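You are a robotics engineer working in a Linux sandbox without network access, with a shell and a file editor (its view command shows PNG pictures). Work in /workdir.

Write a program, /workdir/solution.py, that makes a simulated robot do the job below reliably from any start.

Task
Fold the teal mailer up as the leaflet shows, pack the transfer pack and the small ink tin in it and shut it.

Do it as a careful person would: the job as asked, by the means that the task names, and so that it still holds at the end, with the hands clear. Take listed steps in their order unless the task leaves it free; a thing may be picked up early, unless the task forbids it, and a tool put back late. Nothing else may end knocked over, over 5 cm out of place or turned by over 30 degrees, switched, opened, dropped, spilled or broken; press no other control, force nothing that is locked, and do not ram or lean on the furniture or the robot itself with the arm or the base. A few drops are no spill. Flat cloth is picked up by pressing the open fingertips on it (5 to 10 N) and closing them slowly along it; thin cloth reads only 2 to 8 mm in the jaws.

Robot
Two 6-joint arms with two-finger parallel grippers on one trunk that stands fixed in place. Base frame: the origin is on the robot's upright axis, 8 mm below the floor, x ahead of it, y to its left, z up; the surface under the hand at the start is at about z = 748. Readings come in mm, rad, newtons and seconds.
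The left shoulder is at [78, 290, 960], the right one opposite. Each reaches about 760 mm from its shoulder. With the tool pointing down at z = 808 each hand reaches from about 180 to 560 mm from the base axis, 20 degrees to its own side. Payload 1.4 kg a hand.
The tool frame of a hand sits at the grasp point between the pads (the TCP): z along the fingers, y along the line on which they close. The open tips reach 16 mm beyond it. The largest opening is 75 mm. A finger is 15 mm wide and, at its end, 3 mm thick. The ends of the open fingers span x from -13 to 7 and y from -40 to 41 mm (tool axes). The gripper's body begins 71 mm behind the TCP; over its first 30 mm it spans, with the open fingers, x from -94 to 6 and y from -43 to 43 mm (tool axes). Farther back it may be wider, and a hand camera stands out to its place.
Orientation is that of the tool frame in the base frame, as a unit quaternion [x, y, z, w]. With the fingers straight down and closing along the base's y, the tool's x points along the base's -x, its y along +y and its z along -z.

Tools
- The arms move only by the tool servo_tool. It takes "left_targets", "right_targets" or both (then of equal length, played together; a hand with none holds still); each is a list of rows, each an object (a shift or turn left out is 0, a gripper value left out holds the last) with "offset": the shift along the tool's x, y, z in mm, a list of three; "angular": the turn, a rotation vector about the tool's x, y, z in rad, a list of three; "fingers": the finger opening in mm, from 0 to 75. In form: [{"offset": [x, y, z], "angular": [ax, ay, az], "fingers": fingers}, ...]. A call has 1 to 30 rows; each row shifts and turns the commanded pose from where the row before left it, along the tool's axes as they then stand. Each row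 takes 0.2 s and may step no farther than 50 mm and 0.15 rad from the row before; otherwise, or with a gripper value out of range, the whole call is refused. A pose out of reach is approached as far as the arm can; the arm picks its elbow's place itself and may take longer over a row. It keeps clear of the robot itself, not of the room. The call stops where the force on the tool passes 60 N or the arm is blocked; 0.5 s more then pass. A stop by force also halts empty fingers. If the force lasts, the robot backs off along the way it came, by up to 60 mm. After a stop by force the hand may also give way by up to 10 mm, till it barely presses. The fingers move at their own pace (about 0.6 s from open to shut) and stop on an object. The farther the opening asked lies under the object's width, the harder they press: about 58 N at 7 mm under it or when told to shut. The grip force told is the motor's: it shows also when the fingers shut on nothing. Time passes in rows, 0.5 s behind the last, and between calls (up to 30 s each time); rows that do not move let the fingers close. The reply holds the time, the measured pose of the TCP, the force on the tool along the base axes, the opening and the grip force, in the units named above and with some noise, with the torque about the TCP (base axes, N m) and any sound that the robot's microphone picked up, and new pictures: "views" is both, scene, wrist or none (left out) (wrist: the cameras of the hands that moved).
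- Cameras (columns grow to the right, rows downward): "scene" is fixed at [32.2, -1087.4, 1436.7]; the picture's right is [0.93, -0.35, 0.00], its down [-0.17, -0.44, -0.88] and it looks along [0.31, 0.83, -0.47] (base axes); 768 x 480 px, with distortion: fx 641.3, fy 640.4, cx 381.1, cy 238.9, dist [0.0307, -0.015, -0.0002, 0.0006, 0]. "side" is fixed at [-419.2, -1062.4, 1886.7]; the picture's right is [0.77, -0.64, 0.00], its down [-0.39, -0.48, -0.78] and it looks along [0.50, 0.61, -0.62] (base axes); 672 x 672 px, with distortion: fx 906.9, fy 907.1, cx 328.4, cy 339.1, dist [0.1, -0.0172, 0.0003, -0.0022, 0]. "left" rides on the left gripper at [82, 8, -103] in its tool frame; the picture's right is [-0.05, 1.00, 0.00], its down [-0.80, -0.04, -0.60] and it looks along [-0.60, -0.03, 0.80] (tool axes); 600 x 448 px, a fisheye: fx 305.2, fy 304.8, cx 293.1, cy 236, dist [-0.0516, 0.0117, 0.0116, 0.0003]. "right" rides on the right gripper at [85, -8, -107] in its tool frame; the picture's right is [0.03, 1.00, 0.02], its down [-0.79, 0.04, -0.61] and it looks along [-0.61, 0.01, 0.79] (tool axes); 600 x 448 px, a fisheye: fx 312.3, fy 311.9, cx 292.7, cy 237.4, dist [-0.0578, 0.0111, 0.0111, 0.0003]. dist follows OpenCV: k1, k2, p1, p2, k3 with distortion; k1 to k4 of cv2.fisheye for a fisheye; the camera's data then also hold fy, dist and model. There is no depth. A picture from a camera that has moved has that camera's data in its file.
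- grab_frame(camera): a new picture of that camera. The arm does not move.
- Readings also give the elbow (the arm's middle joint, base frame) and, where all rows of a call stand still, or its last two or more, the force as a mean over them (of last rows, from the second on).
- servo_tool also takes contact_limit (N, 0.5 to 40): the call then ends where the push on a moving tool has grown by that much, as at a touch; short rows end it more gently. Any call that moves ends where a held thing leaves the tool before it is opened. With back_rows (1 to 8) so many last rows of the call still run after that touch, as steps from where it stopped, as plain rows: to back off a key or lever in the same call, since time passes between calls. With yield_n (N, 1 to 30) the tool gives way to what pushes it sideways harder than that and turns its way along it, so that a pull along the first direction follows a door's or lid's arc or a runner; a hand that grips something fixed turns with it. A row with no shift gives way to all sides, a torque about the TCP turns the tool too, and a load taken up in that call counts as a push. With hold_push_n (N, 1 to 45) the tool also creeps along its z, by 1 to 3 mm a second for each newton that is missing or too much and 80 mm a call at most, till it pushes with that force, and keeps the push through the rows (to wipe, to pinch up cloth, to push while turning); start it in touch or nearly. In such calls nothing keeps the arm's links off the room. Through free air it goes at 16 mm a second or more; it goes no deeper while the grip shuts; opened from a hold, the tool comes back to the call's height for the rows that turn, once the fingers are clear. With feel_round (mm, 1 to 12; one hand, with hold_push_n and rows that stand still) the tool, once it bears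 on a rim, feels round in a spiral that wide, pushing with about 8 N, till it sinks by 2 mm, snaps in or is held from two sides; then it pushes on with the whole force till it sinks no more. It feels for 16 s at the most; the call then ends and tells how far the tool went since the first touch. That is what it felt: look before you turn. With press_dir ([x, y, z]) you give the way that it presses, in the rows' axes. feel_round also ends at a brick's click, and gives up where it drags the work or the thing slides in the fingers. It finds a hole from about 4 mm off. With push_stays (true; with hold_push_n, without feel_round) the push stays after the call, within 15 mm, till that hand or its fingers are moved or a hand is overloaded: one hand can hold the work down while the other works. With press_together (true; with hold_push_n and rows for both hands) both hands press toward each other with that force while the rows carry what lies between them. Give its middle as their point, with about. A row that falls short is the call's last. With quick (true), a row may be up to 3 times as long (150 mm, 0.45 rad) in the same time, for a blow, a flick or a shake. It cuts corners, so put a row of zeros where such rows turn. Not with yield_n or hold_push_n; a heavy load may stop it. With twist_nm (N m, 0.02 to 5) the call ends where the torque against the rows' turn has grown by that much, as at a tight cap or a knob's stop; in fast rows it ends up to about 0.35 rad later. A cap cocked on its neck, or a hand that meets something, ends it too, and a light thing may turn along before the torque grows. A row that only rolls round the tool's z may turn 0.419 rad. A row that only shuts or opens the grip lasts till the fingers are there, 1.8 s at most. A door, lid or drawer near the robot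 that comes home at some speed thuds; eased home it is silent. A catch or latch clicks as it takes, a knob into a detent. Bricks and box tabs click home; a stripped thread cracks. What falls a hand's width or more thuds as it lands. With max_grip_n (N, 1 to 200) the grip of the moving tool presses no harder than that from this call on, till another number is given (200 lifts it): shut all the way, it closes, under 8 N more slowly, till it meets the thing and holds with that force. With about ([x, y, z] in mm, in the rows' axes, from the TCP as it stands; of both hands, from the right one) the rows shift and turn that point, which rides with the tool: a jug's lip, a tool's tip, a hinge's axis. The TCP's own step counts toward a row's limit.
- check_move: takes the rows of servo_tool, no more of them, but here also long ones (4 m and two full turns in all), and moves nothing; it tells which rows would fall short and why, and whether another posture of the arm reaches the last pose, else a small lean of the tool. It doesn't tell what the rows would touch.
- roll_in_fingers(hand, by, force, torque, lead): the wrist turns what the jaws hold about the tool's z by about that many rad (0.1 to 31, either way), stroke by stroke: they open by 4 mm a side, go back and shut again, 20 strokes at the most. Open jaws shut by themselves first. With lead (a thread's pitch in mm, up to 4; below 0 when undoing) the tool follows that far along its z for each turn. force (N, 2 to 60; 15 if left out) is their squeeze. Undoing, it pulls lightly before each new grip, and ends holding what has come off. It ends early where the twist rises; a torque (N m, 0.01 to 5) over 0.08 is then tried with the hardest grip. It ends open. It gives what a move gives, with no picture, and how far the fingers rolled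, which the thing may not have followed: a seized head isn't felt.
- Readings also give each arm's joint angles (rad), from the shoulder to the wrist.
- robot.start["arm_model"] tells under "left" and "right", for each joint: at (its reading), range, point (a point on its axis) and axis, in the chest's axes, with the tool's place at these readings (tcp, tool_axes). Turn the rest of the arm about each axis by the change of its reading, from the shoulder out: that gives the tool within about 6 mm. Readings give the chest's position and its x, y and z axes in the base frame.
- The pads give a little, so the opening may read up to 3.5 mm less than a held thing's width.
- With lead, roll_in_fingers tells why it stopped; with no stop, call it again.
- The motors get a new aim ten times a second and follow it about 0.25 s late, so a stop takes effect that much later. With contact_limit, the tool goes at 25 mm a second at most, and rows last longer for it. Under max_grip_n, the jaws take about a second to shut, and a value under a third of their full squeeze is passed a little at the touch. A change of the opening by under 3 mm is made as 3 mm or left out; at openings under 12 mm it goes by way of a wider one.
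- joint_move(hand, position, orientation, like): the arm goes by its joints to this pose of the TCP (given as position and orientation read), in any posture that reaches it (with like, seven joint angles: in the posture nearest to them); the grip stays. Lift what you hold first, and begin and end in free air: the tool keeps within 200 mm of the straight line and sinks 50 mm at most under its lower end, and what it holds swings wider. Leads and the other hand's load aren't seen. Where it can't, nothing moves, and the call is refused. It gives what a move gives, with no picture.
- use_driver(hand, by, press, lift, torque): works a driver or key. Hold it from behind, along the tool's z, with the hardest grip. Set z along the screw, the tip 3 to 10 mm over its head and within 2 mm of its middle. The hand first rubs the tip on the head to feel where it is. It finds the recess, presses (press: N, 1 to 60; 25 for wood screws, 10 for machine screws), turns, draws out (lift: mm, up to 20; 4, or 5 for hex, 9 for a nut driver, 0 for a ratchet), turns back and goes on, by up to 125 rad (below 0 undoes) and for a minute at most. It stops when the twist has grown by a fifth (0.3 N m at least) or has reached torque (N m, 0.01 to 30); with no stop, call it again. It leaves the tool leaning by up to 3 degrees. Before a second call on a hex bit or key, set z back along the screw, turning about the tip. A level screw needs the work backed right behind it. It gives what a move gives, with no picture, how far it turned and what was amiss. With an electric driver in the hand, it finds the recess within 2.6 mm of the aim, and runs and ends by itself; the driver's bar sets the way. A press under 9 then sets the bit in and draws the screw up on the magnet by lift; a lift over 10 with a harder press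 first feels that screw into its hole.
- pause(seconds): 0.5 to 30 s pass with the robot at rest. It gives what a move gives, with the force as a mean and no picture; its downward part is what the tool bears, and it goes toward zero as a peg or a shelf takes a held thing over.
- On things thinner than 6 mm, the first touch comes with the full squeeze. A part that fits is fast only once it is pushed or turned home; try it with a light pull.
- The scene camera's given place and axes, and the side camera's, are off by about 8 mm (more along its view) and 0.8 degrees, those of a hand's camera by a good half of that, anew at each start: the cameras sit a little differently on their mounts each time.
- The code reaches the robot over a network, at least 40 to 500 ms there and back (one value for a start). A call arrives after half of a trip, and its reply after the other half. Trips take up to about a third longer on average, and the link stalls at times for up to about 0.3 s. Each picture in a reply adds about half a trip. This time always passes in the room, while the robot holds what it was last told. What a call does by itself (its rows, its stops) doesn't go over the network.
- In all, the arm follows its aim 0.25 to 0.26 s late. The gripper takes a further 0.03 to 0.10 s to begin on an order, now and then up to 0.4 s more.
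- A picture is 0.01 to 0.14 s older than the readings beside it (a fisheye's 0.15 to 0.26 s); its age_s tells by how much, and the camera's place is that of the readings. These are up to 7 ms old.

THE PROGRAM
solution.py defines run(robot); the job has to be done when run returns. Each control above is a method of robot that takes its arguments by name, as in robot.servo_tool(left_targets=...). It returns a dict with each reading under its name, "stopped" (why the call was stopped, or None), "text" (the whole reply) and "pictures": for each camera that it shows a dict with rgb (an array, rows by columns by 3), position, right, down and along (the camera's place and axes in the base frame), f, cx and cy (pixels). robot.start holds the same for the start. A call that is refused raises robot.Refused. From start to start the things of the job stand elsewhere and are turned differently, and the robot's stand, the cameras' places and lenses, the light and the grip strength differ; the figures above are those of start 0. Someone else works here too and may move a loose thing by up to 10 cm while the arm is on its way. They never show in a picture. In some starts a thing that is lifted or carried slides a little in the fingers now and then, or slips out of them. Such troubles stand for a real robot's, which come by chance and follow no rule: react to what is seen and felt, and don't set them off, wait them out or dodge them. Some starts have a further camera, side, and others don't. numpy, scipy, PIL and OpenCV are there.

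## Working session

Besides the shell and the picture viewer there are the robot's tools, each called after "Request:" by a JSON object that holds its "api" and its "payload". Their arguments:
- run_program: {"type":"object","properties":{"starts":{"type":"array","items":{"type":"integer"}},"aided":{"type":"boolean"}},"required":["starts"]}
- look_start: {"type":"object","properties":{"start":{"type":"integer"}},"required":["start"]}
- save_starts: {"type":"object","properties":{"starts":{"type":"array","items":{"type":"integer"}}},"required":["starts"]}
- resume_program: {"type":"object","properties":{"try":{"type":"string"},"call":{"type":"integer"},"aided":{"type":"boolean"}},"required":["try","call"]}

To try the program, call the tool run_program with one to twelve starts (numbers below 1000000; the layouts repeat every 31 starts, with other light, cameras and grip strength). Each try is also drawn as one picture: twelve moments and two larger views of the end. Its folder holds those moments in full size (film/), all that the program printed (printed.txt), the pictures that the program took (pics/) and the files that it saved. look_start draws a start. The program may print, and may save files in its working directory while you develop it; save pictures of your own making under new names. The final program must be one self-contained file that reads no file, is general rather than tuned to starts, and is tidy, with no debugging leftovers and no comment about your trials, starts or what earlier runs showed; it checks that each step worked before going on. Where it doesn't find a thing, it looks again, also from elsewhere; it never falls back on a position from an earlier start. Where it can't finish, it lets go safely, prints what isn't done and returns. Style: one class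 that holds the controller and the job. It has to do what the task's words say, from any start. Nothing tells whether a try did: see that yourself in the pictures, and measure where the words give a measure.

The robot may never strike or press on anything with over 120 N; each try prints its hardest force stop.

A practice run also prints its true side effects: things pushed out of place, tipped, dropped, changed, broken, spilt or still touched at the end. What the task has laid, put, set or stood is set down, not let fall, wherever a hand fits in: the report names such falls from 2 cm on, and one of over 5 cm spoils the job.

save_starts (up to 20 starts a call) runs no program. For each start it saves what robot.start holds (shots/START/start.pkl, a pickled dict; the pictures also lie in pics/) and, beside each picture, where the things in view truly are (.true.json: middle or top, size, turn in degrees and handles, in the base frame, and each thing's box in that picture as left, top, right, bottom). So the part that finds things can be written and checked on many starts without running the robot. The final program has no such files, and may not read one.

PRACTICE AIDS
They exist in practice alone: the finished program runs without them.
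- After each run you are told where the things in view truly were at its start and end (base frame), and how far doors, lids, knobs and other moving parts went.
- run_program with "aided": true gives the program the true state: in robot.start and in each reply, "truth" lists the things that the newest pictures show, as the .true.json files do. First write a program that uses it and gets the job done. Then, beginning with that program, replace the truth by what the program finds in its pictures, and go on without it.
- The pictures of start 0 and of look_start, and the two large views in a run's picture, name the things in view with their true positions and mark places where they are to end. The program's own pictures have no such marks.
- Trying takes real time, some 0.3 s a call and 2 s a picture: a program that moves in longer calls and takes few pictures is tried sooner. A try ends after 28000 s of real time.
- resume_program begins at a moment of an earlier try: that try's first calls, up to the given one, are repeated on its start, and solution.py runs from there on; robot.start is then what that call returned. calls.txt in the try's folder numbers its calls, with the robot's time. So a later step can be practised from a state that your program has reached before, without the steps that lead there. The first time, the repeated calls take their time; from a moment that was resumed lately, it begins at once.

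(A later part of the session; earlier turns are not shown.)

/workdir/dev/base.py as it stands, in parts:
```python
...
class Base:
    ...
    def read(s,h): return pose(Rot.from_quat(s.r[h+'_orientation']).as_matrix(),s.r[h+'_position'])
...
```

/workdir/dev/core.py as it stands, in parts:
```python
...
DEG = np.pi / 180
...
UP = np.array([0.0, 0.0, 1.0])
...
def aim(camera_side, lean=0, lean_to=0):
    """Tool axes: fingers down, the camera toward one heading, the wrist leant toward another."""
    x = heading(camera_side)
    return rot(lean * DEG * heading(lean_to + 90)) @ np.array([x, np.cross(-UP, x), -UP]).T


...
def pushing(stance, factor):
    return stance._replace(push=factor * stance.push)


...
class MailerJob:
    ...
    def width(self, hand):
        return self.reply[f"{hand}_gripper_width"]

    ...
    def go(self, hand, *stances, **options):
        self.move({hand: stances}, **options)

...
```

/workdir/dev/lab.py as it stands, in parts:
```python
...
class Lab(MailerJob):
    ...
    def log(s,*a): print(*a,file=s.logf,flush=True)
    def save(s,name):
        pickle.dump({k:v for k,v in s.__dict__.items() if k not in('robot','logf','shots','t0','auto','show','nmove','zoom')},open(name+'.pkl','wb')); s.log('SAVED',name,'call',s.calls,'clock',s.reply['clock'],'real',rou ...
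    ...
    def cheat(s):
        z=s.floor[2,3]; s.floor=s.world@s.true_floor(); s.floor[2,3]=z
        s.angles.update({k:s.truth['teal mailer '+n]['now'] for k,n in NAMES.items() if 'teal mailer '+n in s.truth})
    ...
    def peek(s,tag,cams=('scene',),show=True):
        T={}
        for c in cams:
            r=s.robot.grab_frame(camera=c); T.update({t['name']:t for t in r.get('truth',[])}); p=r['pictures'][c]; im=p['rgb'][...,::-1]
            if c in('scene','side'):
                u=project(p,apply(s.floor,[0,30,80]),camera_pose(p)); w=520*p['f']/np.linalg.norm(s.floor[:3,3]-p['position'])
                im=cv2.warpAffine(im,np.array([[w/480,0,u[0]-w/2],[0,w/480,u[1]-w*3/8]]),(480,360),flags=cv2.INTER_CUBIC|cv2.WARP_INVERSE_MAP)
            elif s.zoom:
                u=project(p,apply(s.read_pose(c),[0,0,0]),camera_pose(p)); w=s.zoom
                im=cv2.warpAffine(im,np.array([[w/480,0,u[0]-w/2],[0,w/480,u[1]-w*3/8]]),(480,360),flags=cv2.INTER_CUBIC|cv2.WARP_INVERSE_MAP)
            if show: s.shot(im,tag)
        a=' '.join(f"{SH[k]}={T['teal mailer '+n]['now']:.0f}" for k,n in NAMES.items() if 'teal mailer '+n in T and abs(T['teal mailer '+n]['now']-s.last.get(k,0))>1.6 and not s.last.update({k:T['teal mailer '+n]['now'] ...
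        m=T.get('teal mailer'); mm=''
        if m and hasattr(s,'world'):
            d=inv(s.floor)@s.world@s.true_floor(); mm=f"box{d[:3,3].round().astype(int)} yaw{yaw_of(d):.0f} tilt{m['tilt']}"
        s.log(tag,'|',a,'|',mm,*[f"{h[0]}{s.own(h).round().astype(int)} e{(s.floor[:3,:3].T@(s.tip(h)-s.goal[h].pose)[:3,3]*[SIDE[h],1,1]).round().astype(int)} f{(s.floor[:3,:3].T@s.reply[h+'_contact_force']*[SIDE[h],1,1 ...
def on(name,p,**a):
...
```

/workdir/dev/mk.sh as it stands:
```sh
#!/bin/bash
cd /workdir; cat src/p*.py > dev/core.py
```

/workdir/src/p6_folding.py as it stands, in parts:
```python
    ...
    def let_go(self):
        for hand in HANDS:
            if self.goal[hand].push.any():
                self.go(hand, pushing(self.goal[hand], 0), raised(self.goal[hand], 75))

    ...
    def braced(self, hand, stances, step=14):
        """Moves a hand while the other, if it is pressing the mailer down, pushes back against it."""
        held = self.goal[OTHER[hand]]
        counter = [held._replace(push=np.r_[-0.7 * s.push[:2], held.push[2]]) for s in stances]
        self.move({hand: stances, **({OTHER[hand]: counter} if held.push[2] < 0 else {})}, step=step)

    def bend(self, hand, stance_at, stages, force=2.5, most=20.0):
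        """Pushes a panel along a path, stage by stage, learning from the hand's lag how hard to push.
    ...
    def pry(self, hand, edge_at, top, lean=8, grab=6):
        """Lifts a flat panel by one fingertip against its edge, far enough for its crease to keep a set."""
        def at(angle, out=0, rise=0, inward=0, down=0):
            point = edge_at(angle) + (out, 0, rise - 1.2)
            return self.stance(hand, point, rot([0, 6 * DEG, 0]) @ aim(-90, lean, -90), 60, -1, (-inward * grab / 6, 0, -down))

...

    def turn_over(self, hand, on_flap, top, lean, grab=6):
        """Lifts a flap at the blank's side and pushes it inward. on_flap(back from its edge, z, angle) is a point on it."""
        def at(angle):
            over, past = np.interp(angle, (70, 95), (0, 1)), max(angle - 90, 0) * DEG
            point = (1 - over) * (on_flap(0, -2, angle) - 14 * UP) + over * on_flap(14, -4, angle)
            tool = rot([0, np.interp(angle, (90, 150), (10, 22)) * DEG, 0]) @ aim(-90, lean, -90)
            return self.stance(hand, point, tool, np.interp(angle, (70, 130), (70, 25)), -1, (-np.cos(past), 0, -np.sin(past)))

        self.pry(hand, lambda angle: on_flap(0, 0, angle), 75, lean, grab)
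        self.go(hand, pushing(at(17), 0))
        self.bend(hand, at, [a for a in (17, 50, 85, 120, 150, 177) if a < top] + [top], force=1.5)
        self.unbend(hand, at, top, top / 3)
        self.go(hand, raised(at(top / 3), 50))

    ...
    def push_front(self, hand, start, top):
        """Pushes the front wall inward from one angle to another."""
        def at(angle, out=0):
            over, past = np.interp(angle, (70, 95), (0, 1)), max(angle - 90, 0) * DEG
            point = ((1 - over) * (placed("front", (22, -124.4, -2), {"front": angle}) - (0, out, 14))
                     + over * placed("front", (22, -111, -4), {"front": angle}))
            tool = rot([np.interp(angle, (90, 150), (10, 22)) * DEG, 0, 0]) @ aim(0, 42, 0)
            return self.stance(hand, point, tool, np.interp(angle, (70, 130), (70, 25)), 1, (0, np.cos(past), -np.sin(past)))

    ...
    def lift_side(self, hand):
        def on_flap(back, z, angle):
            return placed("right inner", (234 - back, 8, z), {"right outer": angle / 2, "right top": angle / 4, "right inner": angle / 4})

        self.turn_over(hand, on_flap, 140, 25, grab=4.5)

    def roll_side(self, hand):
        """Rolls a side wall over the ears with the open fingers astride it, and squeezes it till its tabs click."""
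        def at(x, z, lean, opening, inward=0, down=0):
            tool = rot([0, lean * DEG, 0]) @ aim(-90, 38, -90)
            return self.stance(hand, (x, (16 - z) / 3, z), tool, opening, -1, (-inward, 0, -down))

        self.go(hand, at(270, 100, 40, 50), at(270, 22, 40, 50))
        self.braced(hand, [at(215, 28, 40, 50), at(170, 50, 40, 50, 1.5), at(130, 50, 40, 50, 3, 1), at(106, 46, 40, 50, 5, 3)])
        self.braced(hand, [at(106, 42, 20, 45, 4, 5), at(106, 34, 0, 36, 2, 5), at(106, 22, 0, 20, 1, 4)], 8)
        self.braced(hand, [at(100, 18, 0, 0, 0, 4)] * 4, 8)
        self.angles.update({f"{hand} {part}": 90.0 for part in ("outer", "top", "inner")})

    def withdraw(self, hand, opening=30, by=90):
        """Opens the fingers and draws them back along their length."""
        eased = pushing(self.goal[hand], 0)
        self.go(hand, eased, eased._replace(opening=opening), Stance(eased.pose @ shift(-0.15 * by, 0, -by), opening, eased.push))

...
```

Request:
{"api": "resume_program", "payload": {"try": "044_start8", "call": 276, "aided": true}}

```text
start 8: the program ran to its end; ended at 484 s after 23 calls; force stops 0; side effects: order box is still touched; picture: runs/046_start8/film.png
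truly, at the start (base frame, mm): teal mailer middle [378.0, -43.0, 740.0], turned -82.0 degrees; transfer pack middle [332.0, 269.0, 748.0], turned -17.0 degrees; teal mailer inside top [382.0, -43.0, 742.0], turned -82.0 degrees; small ink tin middle [333.0, -390.0, 749.0], turned 147.0 degrees; teal mailer left wall top middle [356.0, 125.0, 740.0], turned to 0.0 degrees (shut 90.0, open 0.0); teal mailer left outer wall middle [361.0, 90.0, 740.0], turned to 0.0 degrees (shut 90.0, open 0.0); teal mailer left inner wall middle [352.0, 159.0, 740.0], turned to 0.0 degrees (shut 90.0, open 0.0); teal mailer left front ear middle [271.0, 71.0, 740.0], turned to -0.0 degrees (shut 90.0, open 0.0); teal mailer right front ear middle [304.0, -182.0, 740.0], turned to -0.0 degrees (shut 90.0, open 0.0); teal mailer left back ear middle [453.0, 95.0, 740.0], turned to 0.0 degrees (shut 90.0, open 0.0); teal mailer front wall middle [286.0, -56.0, 740.0], turned to 0.0 degrees (shut 90.0, open 0.0); teal mailer right outer wall middle [396.0, -177.0, 740.0], turned to 0.0 degrees (shut 90.0, open 0.0); teal mailer right wall top middle [401.0, -212.0, 740.0], turned to 0.0 degrees (shut 90.0, open 0.0); teal mailer right inner wall middle [405.0, -246.0, 740.0], turned to 0.0 degrees (shut 90.0, open 0.0); teal mailer back wall middle [471.0, -31.0, 740.0], turned to -0.0 degrees (shut 90.0, open 0.0); teal mailer right back ear middle [486.0, -158.0, 740.0], turned to 0.0 degrees (shut 90.0, open 0.0)
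truly, at the end (base frame, mm): teal mailer middle [416.0, -4.0, 740.0], turned -94.0 degrees; transfer pack middle [326.0, 273.0, 748.0], turned -19.0 degrees; teal mailer inside top [420.0, -5.0, 742.0], turned -94.0 degrees; small ink tin middle [333.0, -390.0, 749.0], turned 147.0 degrees; teal mailer right inner wall middle [410.0, -101.0, 774.0], turned to 106.0 degrees (shut 90.0, open 0.0); teal mailer right outer wall middle [409.0, -108.0, 772.0], turned to 89.8 degrees (shut 90.0, open 0.0); teal mailer right back ear middle [447.0, -107.0, 774.0], turned to 89.9 degrees (shut 90.0, open 0.0); teal mailer right wall top middle [409.0, -104.0, 805.0], turned to 73.1 degrees (shut 90.0, open 0.0); teal mailer front wall middle [353.0, 0.0, 772.0], turned to 87.9 degrees (shut 90.0, open 0.0); teal mailer back wall middle [481.0, -9.0, 772.0], turned to 83.1 degrees (shut 90.0, open 0.0); teal mailer left inner wall middle [429.0, 198.0, 755.0], turned to -1.4 degrees (shut 90.0, open 0.0); teal mailer left wall top middle [426.0, 165.0, 748.0], turned to 4.9 degrees (shut 90.0, open 0.0); teal mailer left lid wing middle [518.0, 80.0, 862.0], turned to 92.8 degrees (shut 90.0, open 0.0); teal mailer left back ear middle [460.0, 94.0, 774.0], turned to 88.1 degrees (shut 90.0, open 0.0); teal mailer left front ear middle [387.0, 100.0, 772.0], turned to 85.3 degrees (shut 90.0, open 0.0); teal mailer left outer wall middle [424.0, 130.0, 744.0], turned to 6.6 degrees (shut 90.0, open 0.0)
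truly, parts that move: teal mailer left wall top turns from 90 (shut) to 0 (open) degrees: 0 at the start, -0.1 to 5.2 on the way, 4.9 at the end; teal mailer left outer wall turns from 90 (shut) to 0 (open) degrees: 0 at the start, 0 to 6.6 on the way, 6.6 at the end; teal mailer left inner wall turns from 90 (shut) to 0 (open) degrees: 0 at the start, -1.5 to 0.1 on the way, -1.4 at the end; teal mailer left front ear turns from 90 (shut) to 0 (open) degrees: -0 at the start, -0 to 85.3 on the way, 85.3 at the end; teal mailer right front ear turns from 90 (shut) to 0 (open) degrees: -0 at the start, -0 to 89.6 on the way, 89.6 at the end; teal mailer left back ear turns from 90 (shut) to 0 (open) degrees: 0 at the start, 0 to 88.1 on the way, 88.1 at the end; teal mailer front wall turns from 90 (shut) to 0 (open) degrees: 0 at the start, 0 to 87.9 on the way, 87.9 at the end; teal mailer right outer wall turns from 90 (shut) to 0 (open) degrees: 0 at the start, 0 to 89.9 on the way, 89.8 at the end
```

```bash
cd /workdir && ./L
```

```text
/workdir/runs/046_start8
h | B=83 F=88 Lbe=88 Lfe=85 Rbe=90 Rfe=90 Ro=90 Rt=73 Ri=106 | box[0 0 0] l[217 2 99] e[2 2 -1] f[1 -2 -1] w60 r[59 1 1] e[1 -4 -2] f[0 -3 24]
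SAVED h call 279 clock 464.9 real 4
1 pry | | box[0 0 0] l[209 9 31] e[1 1 -1] f[-1 0 1] w60 r[59 1 1] e[1 -4 -2] f[1 -2 25]
2 pry | | box[0 0 0] l[209 8 4] e[1 0 2] f[-1 -3 9] w60 r[59 1 1] e[1 -4 -2] f[1 -2 25]
3 pry | Lo=6 Lt=5 | box[0 0 0] l[204 8 55] e[1 0 -2] f[0 0 1] w60 r[59 1 1] e[1 -4 -2] f[1 -2 24]
4 turn_over | Lo=2 | box[0 0 0] l[198 8 17] e[2 0 -1] f[-1 0 2] w70 r[59 1 1] e[1 -4 -2] f[1 -3 25]
5 braced | Lo=7 | box[0 0 0] l[168 10 69] e[-4 2 1] f[0 2 -2] w70 r[58 1 2] e[0 -4 -1] f[2 -3 26]
6 braced | Lw=93 | box[0 0 0] l[128 11 101] e[-3 3 1] f[0 0 -1] w59 r[58 1 2] e[0 -4 -1] f[0 -3 25]
7 braced | | box[0 0 0] l[96 11 111] e[-3 3 2] f[1 1 1] w33 r[58 1 2] e[0 -4 -1] f[2 -4 24]
8 braced | lid=-40 | box[0 0 0] l[77 7 100] e[-1 -1 -3] f[0 0 1] w25 r[58 2 2] e[0 -3 -1] f[1 -4 24]
9 braced | | box[0 0 0] l[176 10 63] e[0 2 -1] f[0 -2 2] w70 r[59 1 1] e[1 -4 -2] f[0 -3 26]
10 turn_over | | box[0 0 0] l[177 10 115] e[1 2 1] f[-1 0 -1] w70 r[59 1 1] e[1 -4 -2] f[1 -3 26]
```

View /workdir/v/m.png

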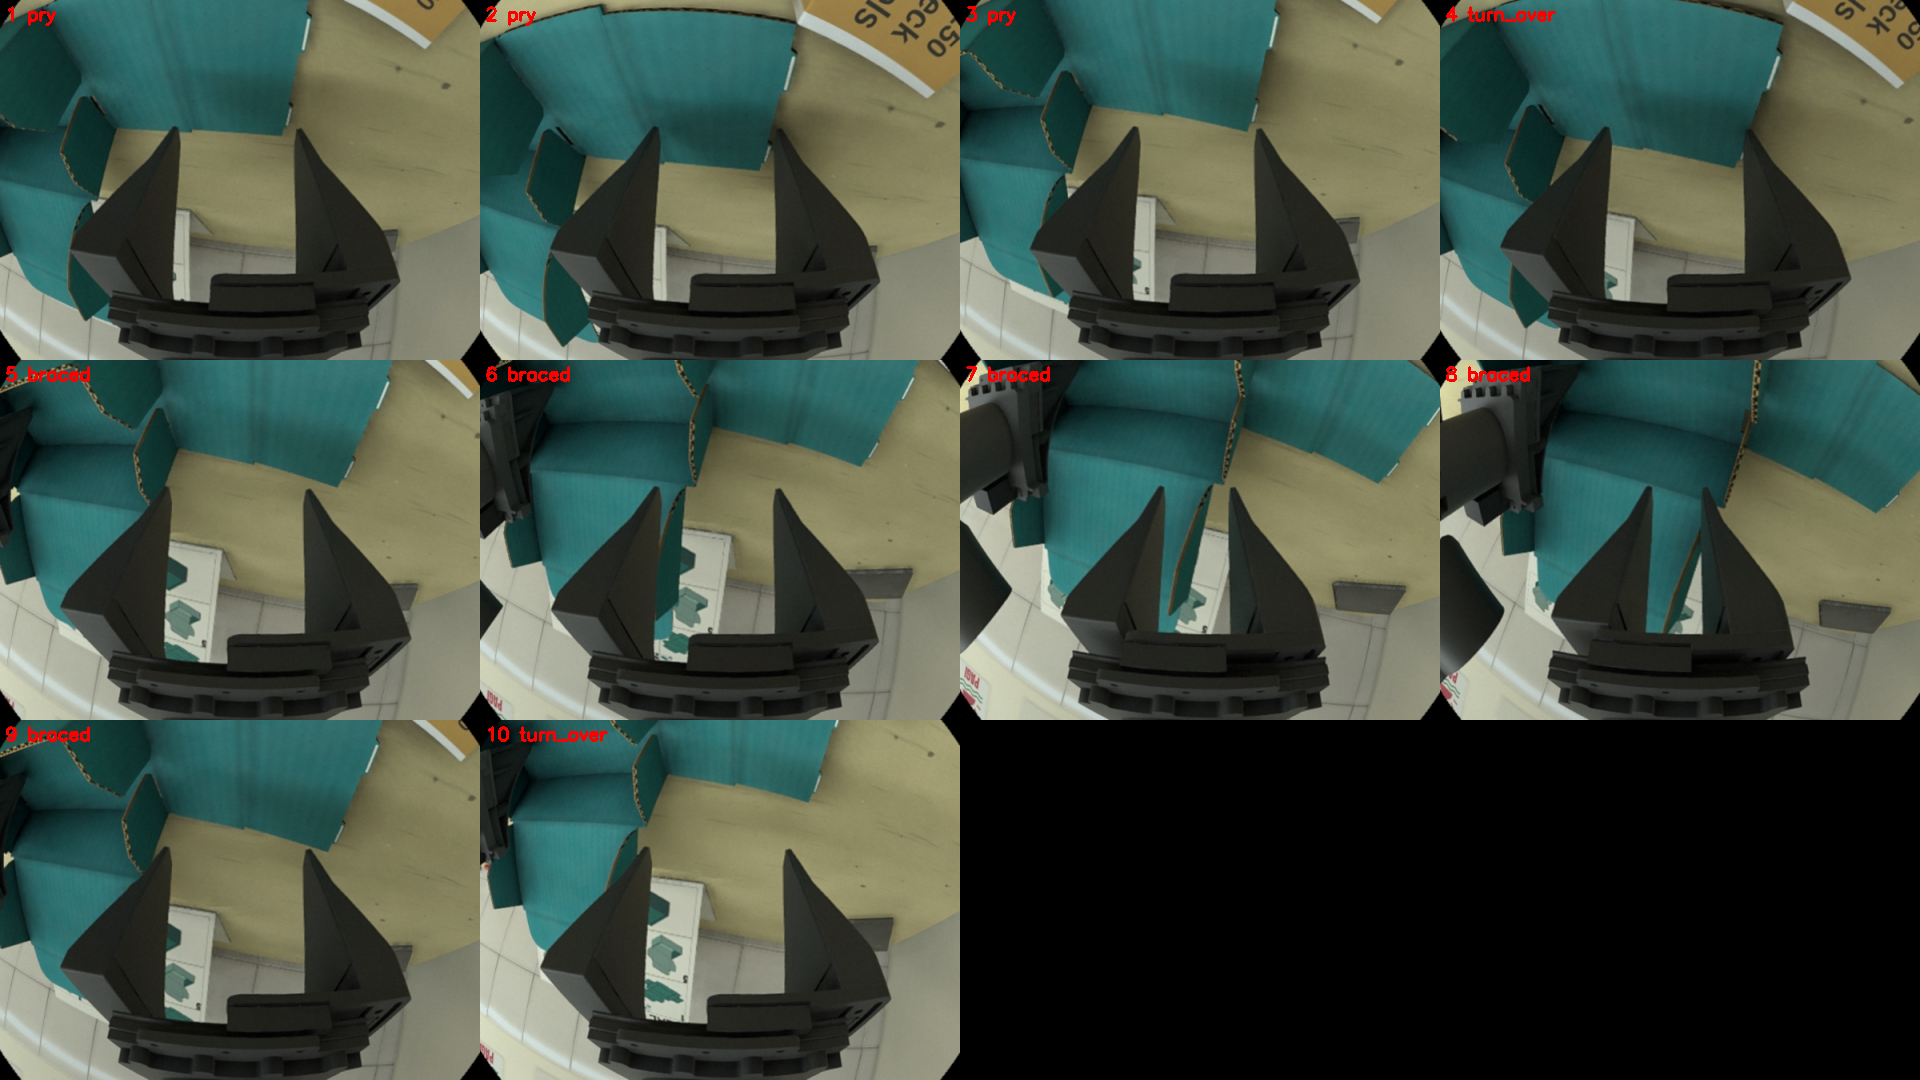

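```bash
cd /workdir && python3 - <<'E'
p='src/p6_folding.py'; s=open(p).read()
s=s.replace("""    def turn_over(self, hand, on_flap, top, lean, grab=6):""","""    def turn_over(self, hand, on_flap, top, lean, grab=6, lifted=75, low=17):""")
s=s.replace("""        def at(angle):
            over, past = np.interp(angle, (70, 95), (0, 1)), max(angle - 90, 0) * DEG
            point = (1 - over) * (on_flap(0, -2, angle) - 14 * UP) + over * on_flap(14, -4, angle)""","""        def at(angle, out=0):
            over, past = np.interp(angle, (70, 95), (0, 1)), max(angle - 90, 0) * DEG
            point = (1 - over) * (on_flap(0, -2, angle) + (out, 0, -14)) + over * on_flap(14, -4, angle)""")
s=s.replace("""        self.pry(hand, lambda angle: on_flap(0, 0, angle), 75, lean, grab)
        self.go(hand, pushing(at(17), 0))
        self.bend(hand, at, [a for a in (17, 50, 85, 120, 150, 177) if a < top] + [top], force=1.5)""","""        self.pry(hand, lambda angle: on_flap(0, 0, angle), lifted, lean, grab)
        self.go(hand, pushing(at(low + 3, 12), 0), pushing(at(low), 0))
        self.bend(hand, at, [a for a in (low, 50, 85, 120, 150, 177) if a < top] + [top], force=1.5)""")
s=s.replace("self.turn_over(hand, on_flap, 140, 25, grab=4.5)","self.turn_over(hand, on_flap, 140, 25, grab=4.5, lifted=85, low=12)")
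open(p,'w').write(s)
E
cat > solution.py <<'E'
import sys; sys.path.insert(0,'/workdir/dev')
from lab import *
def run(robot):
    s=Lab(robot,'046*/h'); S=s.stance; R,L='right','left'
    s.lift_side(L); s.peek('l',(L,)); s.auto=(L,); s.show='all'; s.roll_side(L); s.auto=None
    s.log(s.reply['text'])
    s.withdraw(L); s.let_go(); s.peek('open',('scene',L,R)); s.cheat(); s.save('o')
E
python3 dev/dry.py n
```

```text
dry ok
```

Request:
{"api": "resume_program", "payload": {"try": "046_start8", "call": 279, "aided": true}}

```text
start 8: the program ran to its end; ended at 500 s after 24 calls; force stops 0; side effects: none; picture: runs/047_start8/film.png
truly, at the start (base frame, mm): teal mailer middle [378.0, -43.0, 740.0], turned -82.0 degrees; transfer pack middle [332.0, 269.0, 748.0], turned -17.0 degrees; teal mailer inside top [382.0, -43.0, 742.0], turned -82.0 degrees; small ink tin middle [333.0, -390.0, 749.0], turned 147.0 degrees; teal mailer left wall top middle [356.0, 125.0, 740.0], turned to 0.0 degrees (shut 90.0, open 0.0); teal mailer left outer wall middle [361.0, 90.0, 740.0], turned to 0.0 degrees (shut 90.0, open 0.0); teal mailer left inner wall middle [352.0, 159.0, 740.0], turned to 0.0 degrees (shut 90.0, open 0.0); teal mailer left front ear middle [271.0, 71.0, 740.0], turned to -0.0 degrees (shut 90.0, open 0.0); teal mailer right front ear middle [304.0, -182.0, 740.0], turned to -0.0 degrees (shut 90.0, open 0.0); teal mailer left back ear middle [453.0, 95.0, 740.0], turned to 0.0 degrees (shut 90.0, open 0.0); teal mailer front wall middle [286.0, -56.0, 740.0], turned to 0.0 degrees (shut 90.0, open 0.0); teal mailer right outer wall middle [396.0, -177.0, 740.0], turned to 0.0 degrees (shut 90.0, open 0.0); teal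 mailer right wall top middle [401.0, -212.0, 740.0], turned to 0.0 degrees (shut 90.0, open 0.0); teal mailer right inner wall middle [405.0, -246.0, 740.0], turned to 0.0 degrees (shut 90.0, open 0.0); teal mailer back wall middle [471.0, -31.0, 740.0], turned to -0.0 degrees (shut 90.0, open 0.0); teal mailer right back ear middle [486.0, -158.0, 740.0], turned to 0.0 degrees (shut 90.0, open 0.0)
truly, at the end (base frame, mm): teal mailer middle [417.0, -5.0, 740.0], turned -94.0 degrees; transfer pack middle [326.0, 273.0, 748.0], turned -19.0 degrees; teal mailer inside top [421.0, -5.0, 742.0], turned -94.0 degrees; small ink tin middle [333.0, -390.0, 749.0], turned 147.0 degrees; teal mailer right wall top middle [410.0, -105.0, 804.0], turned to 74.3 degrees (shut 90.0, open 0.0); teal mailer left inner wall middle [425.0, 109.0, 809.0], turned to 62.3 degrees (shut 90.0, open 0.0); teal mailer right inner wall middle [410.0, -101.0, 774.0], turned to 104.8 degrees (shut 90.0, open 0.0); teal mailer right outer wall middle [410.0, -108.0, 772.0], turned to 89.7 degrees (shut 90.0, open 0.0); teal mailer right front ear middle [375.0, -103.0, 772.0], turned to 89.6 degrees (shut 90.0, open 0.0); teal mailer left front ear middle [389.0, 99.0, 772.0], turned to 85.4 degrees (shut 90.0, open 0.0); teal mailer right back ear middle [448.0, -107.0, 774.0], turned to 89.9 degrees (shut 90.0, open 0.0); teal mailer left wall top middle [427.0, 137.0, 793.0], turned to 43.3 degrees (shut 90.0, open 0.0); teal mailer front wall middle [354.0, -1.0, 772.0], turned to 87.2 degrees (shut 90.0, open 0.0); teal mailer left outer wall middle [426.0, 118.0, 765.0], turned to 51.0 degrees (shut 90.0, open 0.0); teal mailer back wall middle [482.0, -10.0, 772.0], turned to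 83.2 degrees (shut 90.0, open 0.0); teal mailer right lid wing middle [507.0, -102.0, 862.0], turned to 94.6 degrees (shut 90.0, open 0.0)
truly, parts that move: teal mailer left wall top turns from 90 (shut) to 0 (open) degrees: 0 at the start, -0.1 to 84.6 on the way, 43.3 at the end; teal mailer left outer wall turns from 90 (shut) to 0 (open) degrees: 0 at the start, 0 to 90.4 on the way, 51 at the end; teal mailer left inner wall turns from 90 (shut) to 0 (open) degrees: 0 at the start, -1.5 to 109.2 on the way, 62.3 at the end; teal mailer left front ear turns from 90 (shut) to 0 (open) degrees: -0 at the start, -0 to 90.2 on the way, 85.4 at the end; teal mailer right front ear turns from 90 (shut) to 0 (open) degrees: -0 at the start, -0 to 89.6 on the way, 89.6 at the end; teal mailer left back ear turns from 90 (shut) to 0 (open) degrees: 0 at the start, 0 to 90.5 on the way, 89.6 at the end; teal mailer front wall turns from 90 (shut) to 0 (open) degrees: 0 at the start, 0 to 87.9 on the way, 87.2 at the end; teal mailer right outer wall turns from 90 (shut) to 0 (open) degrees: 0 at the start, 0 to 89.9 on the way, 89.7 at the end
```

```bash
cd /workdir && ./L
```

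```text
/workdir/runs/047_start8
l | B=83 F=88 Lbe=88 Lo=28 Lt=33 Lw=93 Rbe=90 Rfe=90 Ro=90 Rt=73 Ri=106 | box[0 0 0] l[177 10 115] e[1 2 1] f[-1 0 -2] w70 r[59 2 1] e[1 -3 -2] f[0 -4 25]
1 roll_side | lid=-40 Rw=95 | box[0 0 0] l[254 0 37] e[3 2 -1] f[0 -2 2] w50 r[59 2 1] e[1 -3 -2] f[1 -4 24]
2 braced | Lbe=90 Lfe=90 Lo=90 Lt=68 Li=9 | box[0 0 0] l[86 -10 60] e[-1 0 -2] f[4 -2 3] w50 r[56 0 2] e[-2 -5 -1] f[4 -4 24]
3 braced | Lt=85 Li=80 | box[0 0 0] l[95 -6 26] e[-1 -4 4] f[1 -6 14] w21 r[59 2 1] e[1 -3 -2] f[1 -5 24]
4 braced | Lt=71 Li=109 | box[1 1 0] l[101 -4 26] e[1 -3 8] f[2 -6 16] w8 r[60 3 1] e[2 -2 -2] f[1 -3 25]
clock: 493.9
left_position: [411.6, 88.6, 785.9]
left_orientation: [0.025, 0.94, -0.02, 0.34]
left_contact_force: [-6.1, 2.1, 15.6]
left_mean force: [-6.72, 2.12, 16.14]
left_ft_torque: [0.21, 0.43, 0.24]
left_gripper_width: 8.5
left_grasp_force: 59.8
left_joint angles: [0.63, 0.473, 0.0, 2.211, -0.164, 1.908, 0.466]
left_elbow: [173.1, 217.1, 1194.9]
right_position: [407.6, -67.8, 752.6]
right_orientation: [0.047, 0.969, -0.016, 0.241]
right_contact_force: [-3.3, -0.6, 24.7]
right_mean force: [-3.94, 0.51, 24.71]
right_ft_torque: [0.01, -0.15, -0.06]
right_gripper_width: 0.0
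right_grasp_force: 45.3
right_joint angles: [0.654, 0.67, 0.0, 1.92, 0.187, 1.902, 0.691]
right_elbow: [205.9, -187.9, 1167.1]
left joints allow a turn about the tool's z of: [2.618, -1.571]
right joints allow a turn about the tool's z of: [1.396, -2.793]
chest position: [-0.6, 0.1, 960.1]
chest axes: [[1.0, 0.0, 0.0007], [0.0, 1.0, 0.0], [-0.0007, 0.0, 1.0]]
open | Lfe=85 Lo=51 Lt=43 Li=62 | box[1 1 0] l[100 -44 98] e[0 1 1] f[-1 3 -1] w30 r[58 7 76] e[0 2 -2] f[-1 2 -2]
SAVED o call 303 clock 499.1 real 59
```

View /workdir/v/m.png

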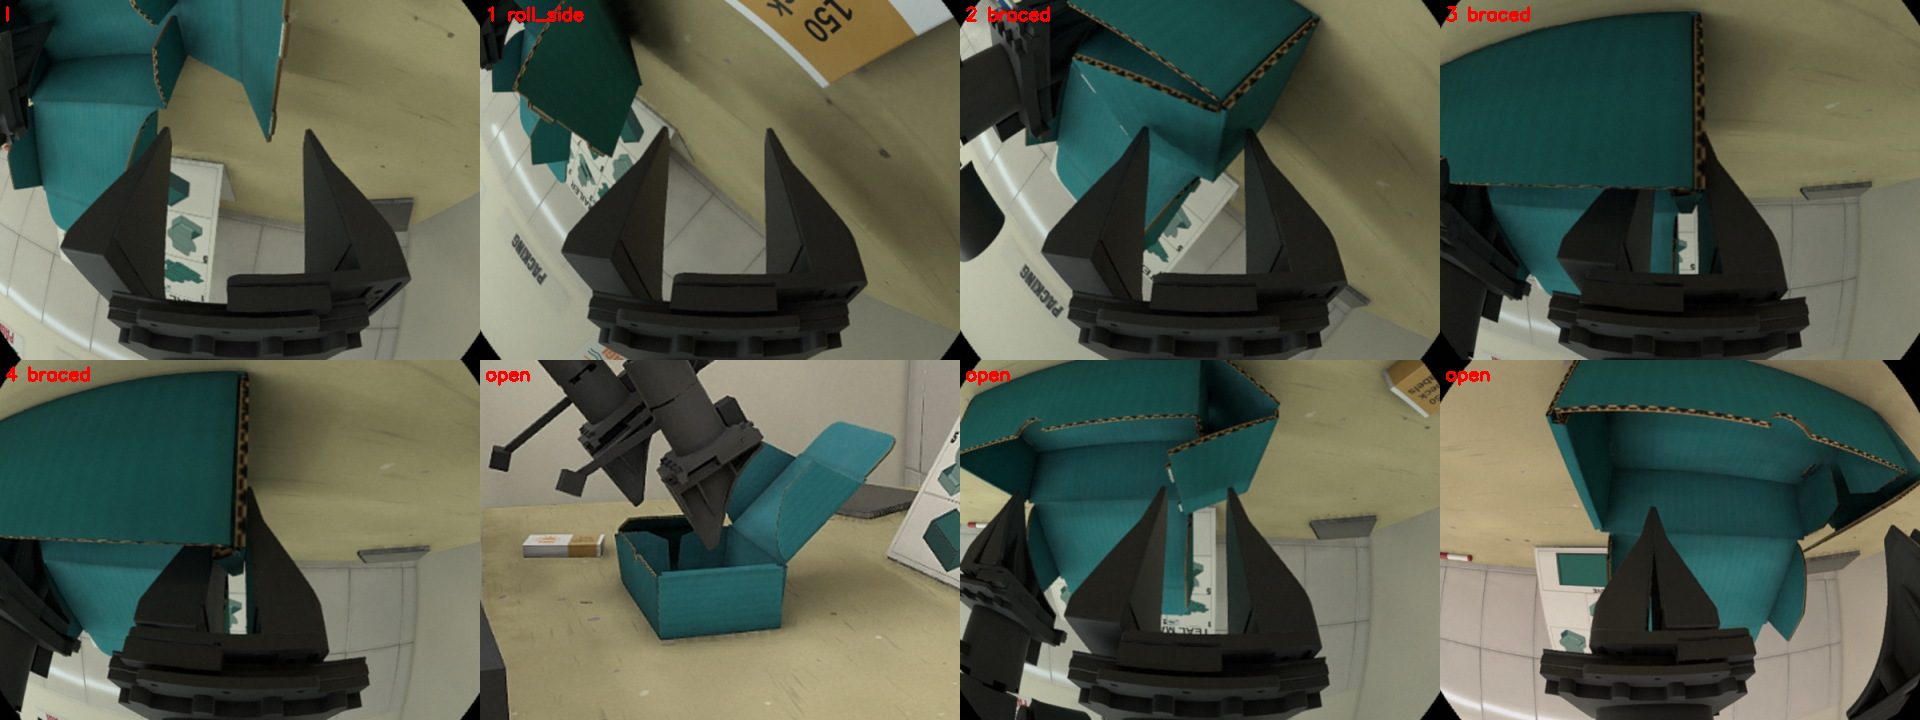

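```bash
cd /workdir && python3 - <<'E'
p='src/p6_folding.py'; s=open(p).read()
s=s.replace("""        self.braced(hand, [at(106, 42, 20, 45, 4, 5), at(106, 34, 0, 36, 2, 5), at(106, 22, 0, 20, 1, 4)], 8)
        self.braced(hand, [at(100, 18, 0, 0, 0, 4)] * 4, 8)""","""        self.braced(hand, [at(106, 42, 20, 45, 4, 5), at(106, 34, 0, 36, 2, 5), at(106, 25, 0, 20, 1, 4)], 8)
        self.braced(hand, [at(104, 18, 0, 8, 0, 8)] * 4, 8)""")
open(p,'w').write(s)
p='dev/lab.py'; s=open(p).read()
s=s.replace("""w{s.width(h):.0f}" for""","""w{s.width(h):.0f} g{s.reply[h+'_grasp_force']:.0f}" for""")
open(p,'w').write(s)
E
sed -i 's/s\/ w0\/\/g;/s\/ w0 g[0-9]+\/\/g; s\/ g-?0\\b\/\/g;/' L; cat L
cat > solution.py <<'E'
import sys; sys.path.insert(0,'/workdir/dev')
from lab import *
def run(robot):
    s=Lab(robot,'046*/h'); S=s.stance; R,L='right','left'
    s.lift_side(L); s.peek('l',(L,),show=False); s.save('l'); s.auto=(L,); s.roll_side(L); s.auto=None
    s.withdraw(L); s.let_go(); s.peek('open',('scene',L,R)); s.cheat(); s.save('o')
E
python3 dev/dry.py n
```

```text
#!/bin/bash
rm -f /workdir/v/m.png; for d in $(ls -d /workdir/runs/* | sort | tail -${1:-1}); do echo $d; sed -E 's/ tilt0//; s/ w0 g[0-9]+//g; s/ g-?0\b//g; s/ [A-Za-z]+=-?1\b//g; s/\[ +/[/g; s/ +/ /g; s/ yaw-?0 / /' $d/log.txt; tail -5 $d/printed.txt; cp $d/m.png /workdir/v/m.png 2>/dev/null; done
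dry ok
```

Request:
{"api": "resume_program", "payload": {"try": "046_start8", "call": 279, "aided": true}}

```text
start 8: the program ran to its end; ended at 500 s after 24 calls; force stops 0; side effects: none; picture: runs/048_start8/film.png
truly, at the start (base frame, mm): teal mailer middle [378.0, -43.0, 740.0], turned -82.0 degrees; transfer pack middle [332.0, 269.0, 748.0], turned -17.0 degrees; teal mailer inside top [382.0, -43.0, 742.0], turned -82.0 degrees; small ink tin middle [333.0, -390.0, 749.0], turned 147.0 degrees; teal mailer left wall top middle [356.0, 125.0, 740.0], turned to 0.0 degrees (shut 90.0, open 0.0); teal mailer left outer wall middle [361.0, 90.0, 740.0], turned to 0.0 degrees (shut 90.0, open 0.0); teal mailer left inner wall middle [352.0, 159.0, 740.0], turned to 0.0 degrees (shut 90.0, open 0.0); teal mailer left front ear middle [271.0, 71.0, 740.0], turned to -0.0 degrees (shut 90.0, open 0.0); teal mailer right front ear middle [304.0, -182.0, 740.0], turned to -0.0 degrees (shut 90.0, open 0.0); teal mailer left back ear middle [453.0, 95.0, 740.0], turned to 0.0 degrees (shut 90.0, open 0.0); teal mailer front wall middle [286.0, -56.0, 740.0], turned to 0.0 degrees (shut 90.0, open 0.0); teal mailer right outer wall middle [396.0, -177.0, 740.0], turned to 0.0 degrees (shut 90.0, open 0.0); teal mailer right wall top middle [401.0, -212.0, 740.0], turned to 0.0 degrees (shut 90.0, open 0.0); teal mailer right inner wall middle [405.0, -246.0, 740.0], turned to 0.0 degrees (shut 90.0, open 0.0); teal mailer back wall middle [471.0, -31.0, 740.0], turned to -0.0 degrees (shut 90.0, open 0.0); teal mailer right back ear middle [486.0, -158.0, 740.0], turned to 0.0 degrees (shut 90.0, open 0.0)
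truly, at the end (base frame, mm): teal mailer middle [417.0, -5.0, 740.0], turned -94.0 degrees; transfer pack middle [326.0, 273.0, 748.0], turned -19.0 degrees; teal mailer inside top [421.0, -5.0, 742.0], turned -94.0 degrees; small ink tin middle [333.0, -390.0, 749.0], turned 147.0 degrees; teal mailer right wall top middle [410.0, -105.0, 804.0], turned to 74.4 degrees (shut 90.0, open 0.0); teal mailer left inner wall middle [425.0, 112.0, 813.0], turned to 52.2 degrees (shut 90.0, open 0.0); teal mailer right inner wall middle [410.0, -101.0, 774.0], turned to 104.7 degrees (shut 90.0, open 0.0); teal mailer right outer wall middle [409.0, -108.0, 772.0], turned to 89.7 degrees (shut 90.0, open 0.0); teal mailer left front ear middle [389.0, 100.0, 772.0], turned to 85.3 degrees (shut 90.0, open 0.0); teal mailer right front ear middle [375.0, -102.0, 772.0], turned to 89.6 degrees (shut 90.0, open 0.0); teal mailer right back ear middle [447.0, -107.0, 774.0], turned to 89.9 degrees (shut 90.0, open 0.0); teal mailer left wall top middle [427.0, 138.0, 793.0], turned to 43.2 degrees (shut 90.0, open 0.0); teal mailer left outer wall middle [425.0, 118.0, 765.0], turned to 50.6 degrees (shut 90.0, open 0.0); teal mailer front wall middle [354.0, 0.0, 772.0], turned to 87.8 degrees (shut 90.0, open 0.0); teal mailer back wall middle [482.0, -9.0, 772.0], turned to 83.2 degrees (shut 90.0, open 0.0); teal mailer right lid wing middle [507.0, -101.0, 862.0], turned to 94.6 degrees (shut 90.0, open 0.0)
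truly, parts that move: teal mailer left wall top turns from 90 (shut) to 0 (open) degrees: 0 at the start, -0.1 to 81.5 on the way, 43.2 at the end; teal mailer left outer wall turns from 90 (shut) to 0 (open) degrees: 0 at the start, 0 to 90.4 on the way, 50.6 at the end; teal mailer left inner wall turns from 90 (shut) to 0 (open) degrees: 0 at the start, -1.5 to 98.4 on the way, 52.2 at the end; teal mailer left front ear turns from 90 (shut) to 0 (open) degrees: -0 at the start, -0 to 91.1 on the way, 85.3 at the end; teal mailer right front ear turns from 90 (shut) to 0 (open) degrees: -0 at the start, -0 to 89.6 on the way, 89.6 at the end; teal mailer left back ear turns from 90 (shut) to 0 (open) degrees: 0 at the start, 0 to 90.6 on the way, 89 at the end; teal mailer front wall turns from 90 (shut) to 0 (open) degrees: 0 at the start, 0 to 87.9 on the way, 87.8 at the end; teal mailer right outer wall turns from 90 (shut) to 0 (open) degrees: 0 at the start, 0 to 89.9 on the way, 89.7 at the end
```

```bash
cd /workdir && ./L
```

```text
/workdir/runs/048_start8
l | B=83 F=88 Lbe=88 Lo=25 Lt=33 Lw=93 Rbe=90 Rfe=90 Ro=90 Rt=73 Ri=106 | box[0 0 0] l[177 10 115] e[1 2 1] f[-1 0 -2] w70 r[59 2 2] e[1 -3 -1] f[0 -4 25]
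SAVED l call 290 clock 482.9 real 19
1 roll_side | lid=-40 Rw=95 | box[0 0 0] l[254 0 38] e[3 2 -1] f[0 -2 2] w50 r[59 2 2] e[1 -3 -1] f[0 -5 25]
2 braced | Lbe=90 Lfe=90 Lo=90 Lt=67 Li=8 | box[0 0 0] l[86 -10 61] e[-1 0 -1] f[4 -2 2] w50 r[56 0 2] e[-2 -5 -1] f[4 -3 22]
3 braced | Lt=82 Li=84 | box[0 0 0] l[96 -5 29] e[0 -2 4] f[1 -5 14] w18 g14 r[59 2 1] e[1 -3 -2] f[1 -4 23]
4 braced | Lt=73 Li=98 | box[1 0 0] l[98 -5 28] e[-2 -5 10] f[3 -11 24] w14 g41 r[59 2 1] e[1 -3 -2] f[1 -2 24]
open | Lfe=85 Lo=51 Lt=43 Li=52 | box[1 1 0] l[98 -44 97] e[-2 2 0] f[-1 2 -1] w30 r[59 7 76] e[1 2 -2] f[0 -1 -2]
SAVED o call 303 clock 499.6 real 45
```

View /workdir/v/m.png

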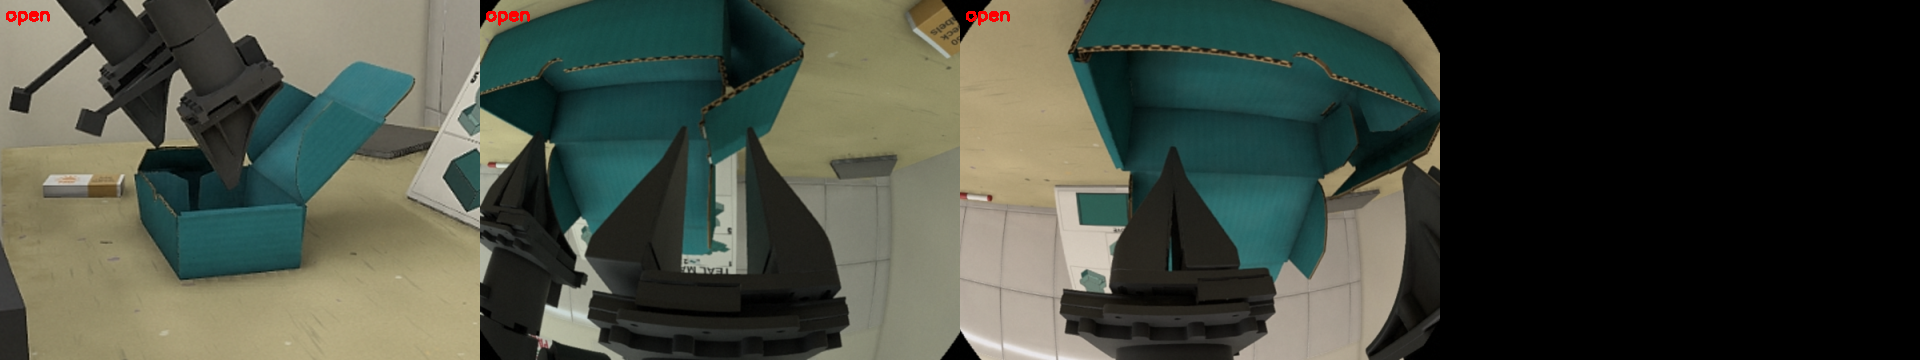

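```bash
cd /workdir && cat > solution.py <<'E'
import sys; sys.path.insert(0,'/workdir/dev')
from lab import *
def run(robot):
    s=Lab(robot,'048*/o'); S=s.stance; R,L='right','left'
    s.go(L,S(L,(60,-20,150),aim(-10,25,0),0)); s.peek('view',(L,))
    t=aim(-90,25,-90); P=lambda z,f=0:S(R,(100,-10,z),t,0,push=(0,0,-f))
    s.go(R,P(90)); s.go(R,P(68),step=10); s.peek('over',(L,R))
    for f in(5,10,20,30):
        s.go(R,P(65,f),step=10); s.peek(f'f{f}',(L,),show=f in(10,30))
    s.go(R,P(66),P(110)); s.peek('off',(L,R))
E
python3 dev/dry.py
```

```text
:5 arms -7 left rail wrist
:7 arms 18 right wrist rail
dry ok
```

Request:
{"api": "resume_program", "payload": {"try": "048_start8", "call": 303, "aided": true}}

```text
start 8: the program crashed; ended at 504 s after 1 calls; force stops 0; side effects: none; picture: runs/049_start8/film.png
truly, at the start (base frame, mm): teal mailer middle [378.0, -43.0, 740.0], turned -82.0 degrees; transfer pack middle [332.0, 269.0, 748.0], turned -17.0 degrees; teal mailer inside top [382.0, -43.0, 742.0], turned -82.0 degrees; small ink tin middle [333.0, -390.0, 749.0], turned 147.0 degrees; teal mailer left wall top middle [356.0, 125.0, 740.0], turned to 0.0 degrees (shut 90.0, open 0.0); teal mailer left outer wall middle [361.0, 90.0, 740.0], turned to 0.0 degrees (shut 90.0, open 0.0); teal mailer left inner wall middle [352.0, 159.0, 740.0], turned to 0.0 degrees (shut 90.0, open 0.0); teal mailer left front ear middle [271.0, 71.0, 740.0], turned to -0.0 degrees (shut 90.0, open 0.0); teal mailer right front ear middle [304.0, -182.0, 740.0], turned to -0.0 degrees (shut 90.0, open 0.0); teal mailer left back ear middle [453.0, 95.0, 740.0], turned to 0.0 degrees (shut 90.0, open 0.0); teal mailer front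 wall middle [286.0, -56.0, 740.0], turned to 0.0 degrees (shut 90.0, open 0.0); teal mailer right outer wall middle [396.0, -177.0, 740.0], turned to 0.0 degrees (shut 90.0, open 0.0); teal mailer right wall top middle [401.0, -212.0, 740.0], turned to 0.0 degrees (shut 90.0, open 0.0); teal mailer right inner wall middle [405.0, -246.0, 740.0], turned to 0.0 degrees (shut 90.0, open 0.0); teal mailer back wall middle [471.0, -31.0, 740.0], turned to -0.0 degrees (shut 90.0, open 0.0); teal mailer right back ear middle [486.0, -158.0, 740.0], turned to 0.0 degrees (shut 90.0, open 0.0)
truly, at the end (base frame, mm): teal mailer middle [417.0, -5.0, 740.0], turned -94.0 degrees; transfer pack middle [326.0, 273.0, 748.0], turned -19.0 degrees; teal mailer inside top [421.0, -5.0, 742.0], turned -94.0 degrees; small ink tin middle [333.0, -390.0, 749.0], turned 147.0 degrees; teal mailer right wall top middle [410.0, -105.0, 804.0], turned to 74.4 degrees (shut 90.0, open 0.0); teal mailer right inner wall middle [410.0, -101.0, 774.0], turned to 104.7 degrees (shut 90.0, open 0.0); teal mailer right outer wall middle [409.0, -108.0, 772.0], turned to 89.7 degrees (shut 90.0, open 0.0); teal mailer right front ear middle [375.0, -102.0, 772.0], turned to 89.6 degrees (shut 90.0, open 0.0); teal mailer right back ear middle [447.0, -107.0, 774.0], turned to 89.9 degrees (shut 90.0, open 0.0); teal mailer left inner wall middle [425.0, 112.0, 813.0], turned to 52.2 degrees (shut 90.0, open 0.0); teal mailer front wall middle [354.0, 0.0, 772.0], turned to 87.8 degrees (shut 90.0, open 0.0); teal mailer back wall middle [482.0, -9.0, 772.0], turned to 83.2 degrees (shut 90.0, open 0.0); teal mailer right lid wing middle [507.0, -101.0, 862.0], turned to 94.6 degrees (shut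 90.0, open 0.0); teal mailer left lid wing middle [520.0, 79.0, 862.0], turned to 92.8 degrees (shut 90.0, open 0.0); teal mailer lid middle [529.0, -12.0, 844.0], turned to -39.6 degrees (shut 90.0, open 0.0); teal mailer left wall top middle [427.0, 138.0, 793.0], turned to 43.2 degrees (shut 90.0, open 0.0)
truly, parts that move: teal mailer left wall top turns from 90 (shut) to 0 (open) degrees: 0 at the start, -0.1 to 81.5 on the way, 43.2 at the end; teal mailer left outer wall turns from 90 (shut) to 0 (open) degrees: 0 at the start, 0 to 90.4 on the way, 50.6 at the end; teal mailer left inner wall turns from 90 (shut) to 0 (open) degrees: 0 at the start, -1.5 to 98.4 on the way, 52.2 at the end; teal mailer left front ear turns from 90 (shut) to 0 (open) degrees: -0 at the start, -0 to 91.1 on the way, 85.3 at the end; teal mailer right front ear turns from 90 (shut) to 0 (open) degrees: -0 at the start, -0 to 89.6 on the way, 89.6 at the end; teal mailer left back ear turns from 90 (shut) to 0 (open) degrees: 0 at the start, 0 to 90.6 on the way, 89 at the end; teal mailer front wall turns from 90 (shut) to 0 (open) degrees: 0 at the start, 0 to 87.9 on the way, 87.8 at the end; teal mailer right outer wall turns from 90 (shut) to 0 (open) degrees: 0 at the start, 0 to 89.9 on the way, 89.7 at the end
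Traceback (most recent call last):
  File "solution.py", line 5, in run
    s.go(L,S(L,(60,-20,150),aim(-10,25,0),0)); s.peek('view',(L,))
    ~~~~^^^^^^^^^^^^^^^^^^^^^^^^^^^^^^^^^^^^^
  File "/workdir/dev/core.py", line 572, in go
    self.move({hand: stances}, **options)
    ~~~~~~~~~^^^^^^^^^^^^^^^^^^^^^^^^^^^^
  File "/workdir/dev/lab.py", line 35, in move
    try: super().move(*a,**k)
         ~~~~~~~~~~~~^^^^^^^^
  File "/workdir/dev/core.py", line 569, in move
    raise RuntimeError(f"a move was cut short ({trouble})")
RuntimeError: a move was cut short (['left hand out of reach, approached as far as the arm can: row 18 (row 18: the arm would meet the other arm; short by 3.0 mm and 0.07 rad)'])
```

```bash
cd /workdir && ./L
```

```text
/workdir/runs/049_start8
 KEY left hand out of reach, approached as far as the arm can row 18 (row 18: the arm would meet the other arm; short by 3.0 mm and 0.07 rad)
    try: super().move(*a,**k)
         ~~~~~~~~~~~~^^^^^^^^
  File "/workdir/dev/core.py", line 569, in move
    raise RuntimeError(f"a move was cut short ({trouble})")
RuntimeError: a move was cut short (['left hand out of reach, approached as far as the arm can: row 18 (row 18: the arm would meet the other arm; short by 3.0 mm and 0.07 rad)'])
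```

View /workdir/v/m.png

```text
The path /workdir/v/m.png does not exist. Please provide a valid path.
```

```bash
cd /workdir && sed -i "s/s.go(L,S(L,(60,-20,150),aim(-10,25,0),0)); s.peek('view',(L,))/s.go(R,S(R,(130,0,130),aim(-90,25,-90))); s.go(L,S(L,(70,0,130),aim(-10,25,0),60)); s.peek('view',(L,))/" solution.py; python3 dev/dry.py
```

```text
dry ok
```

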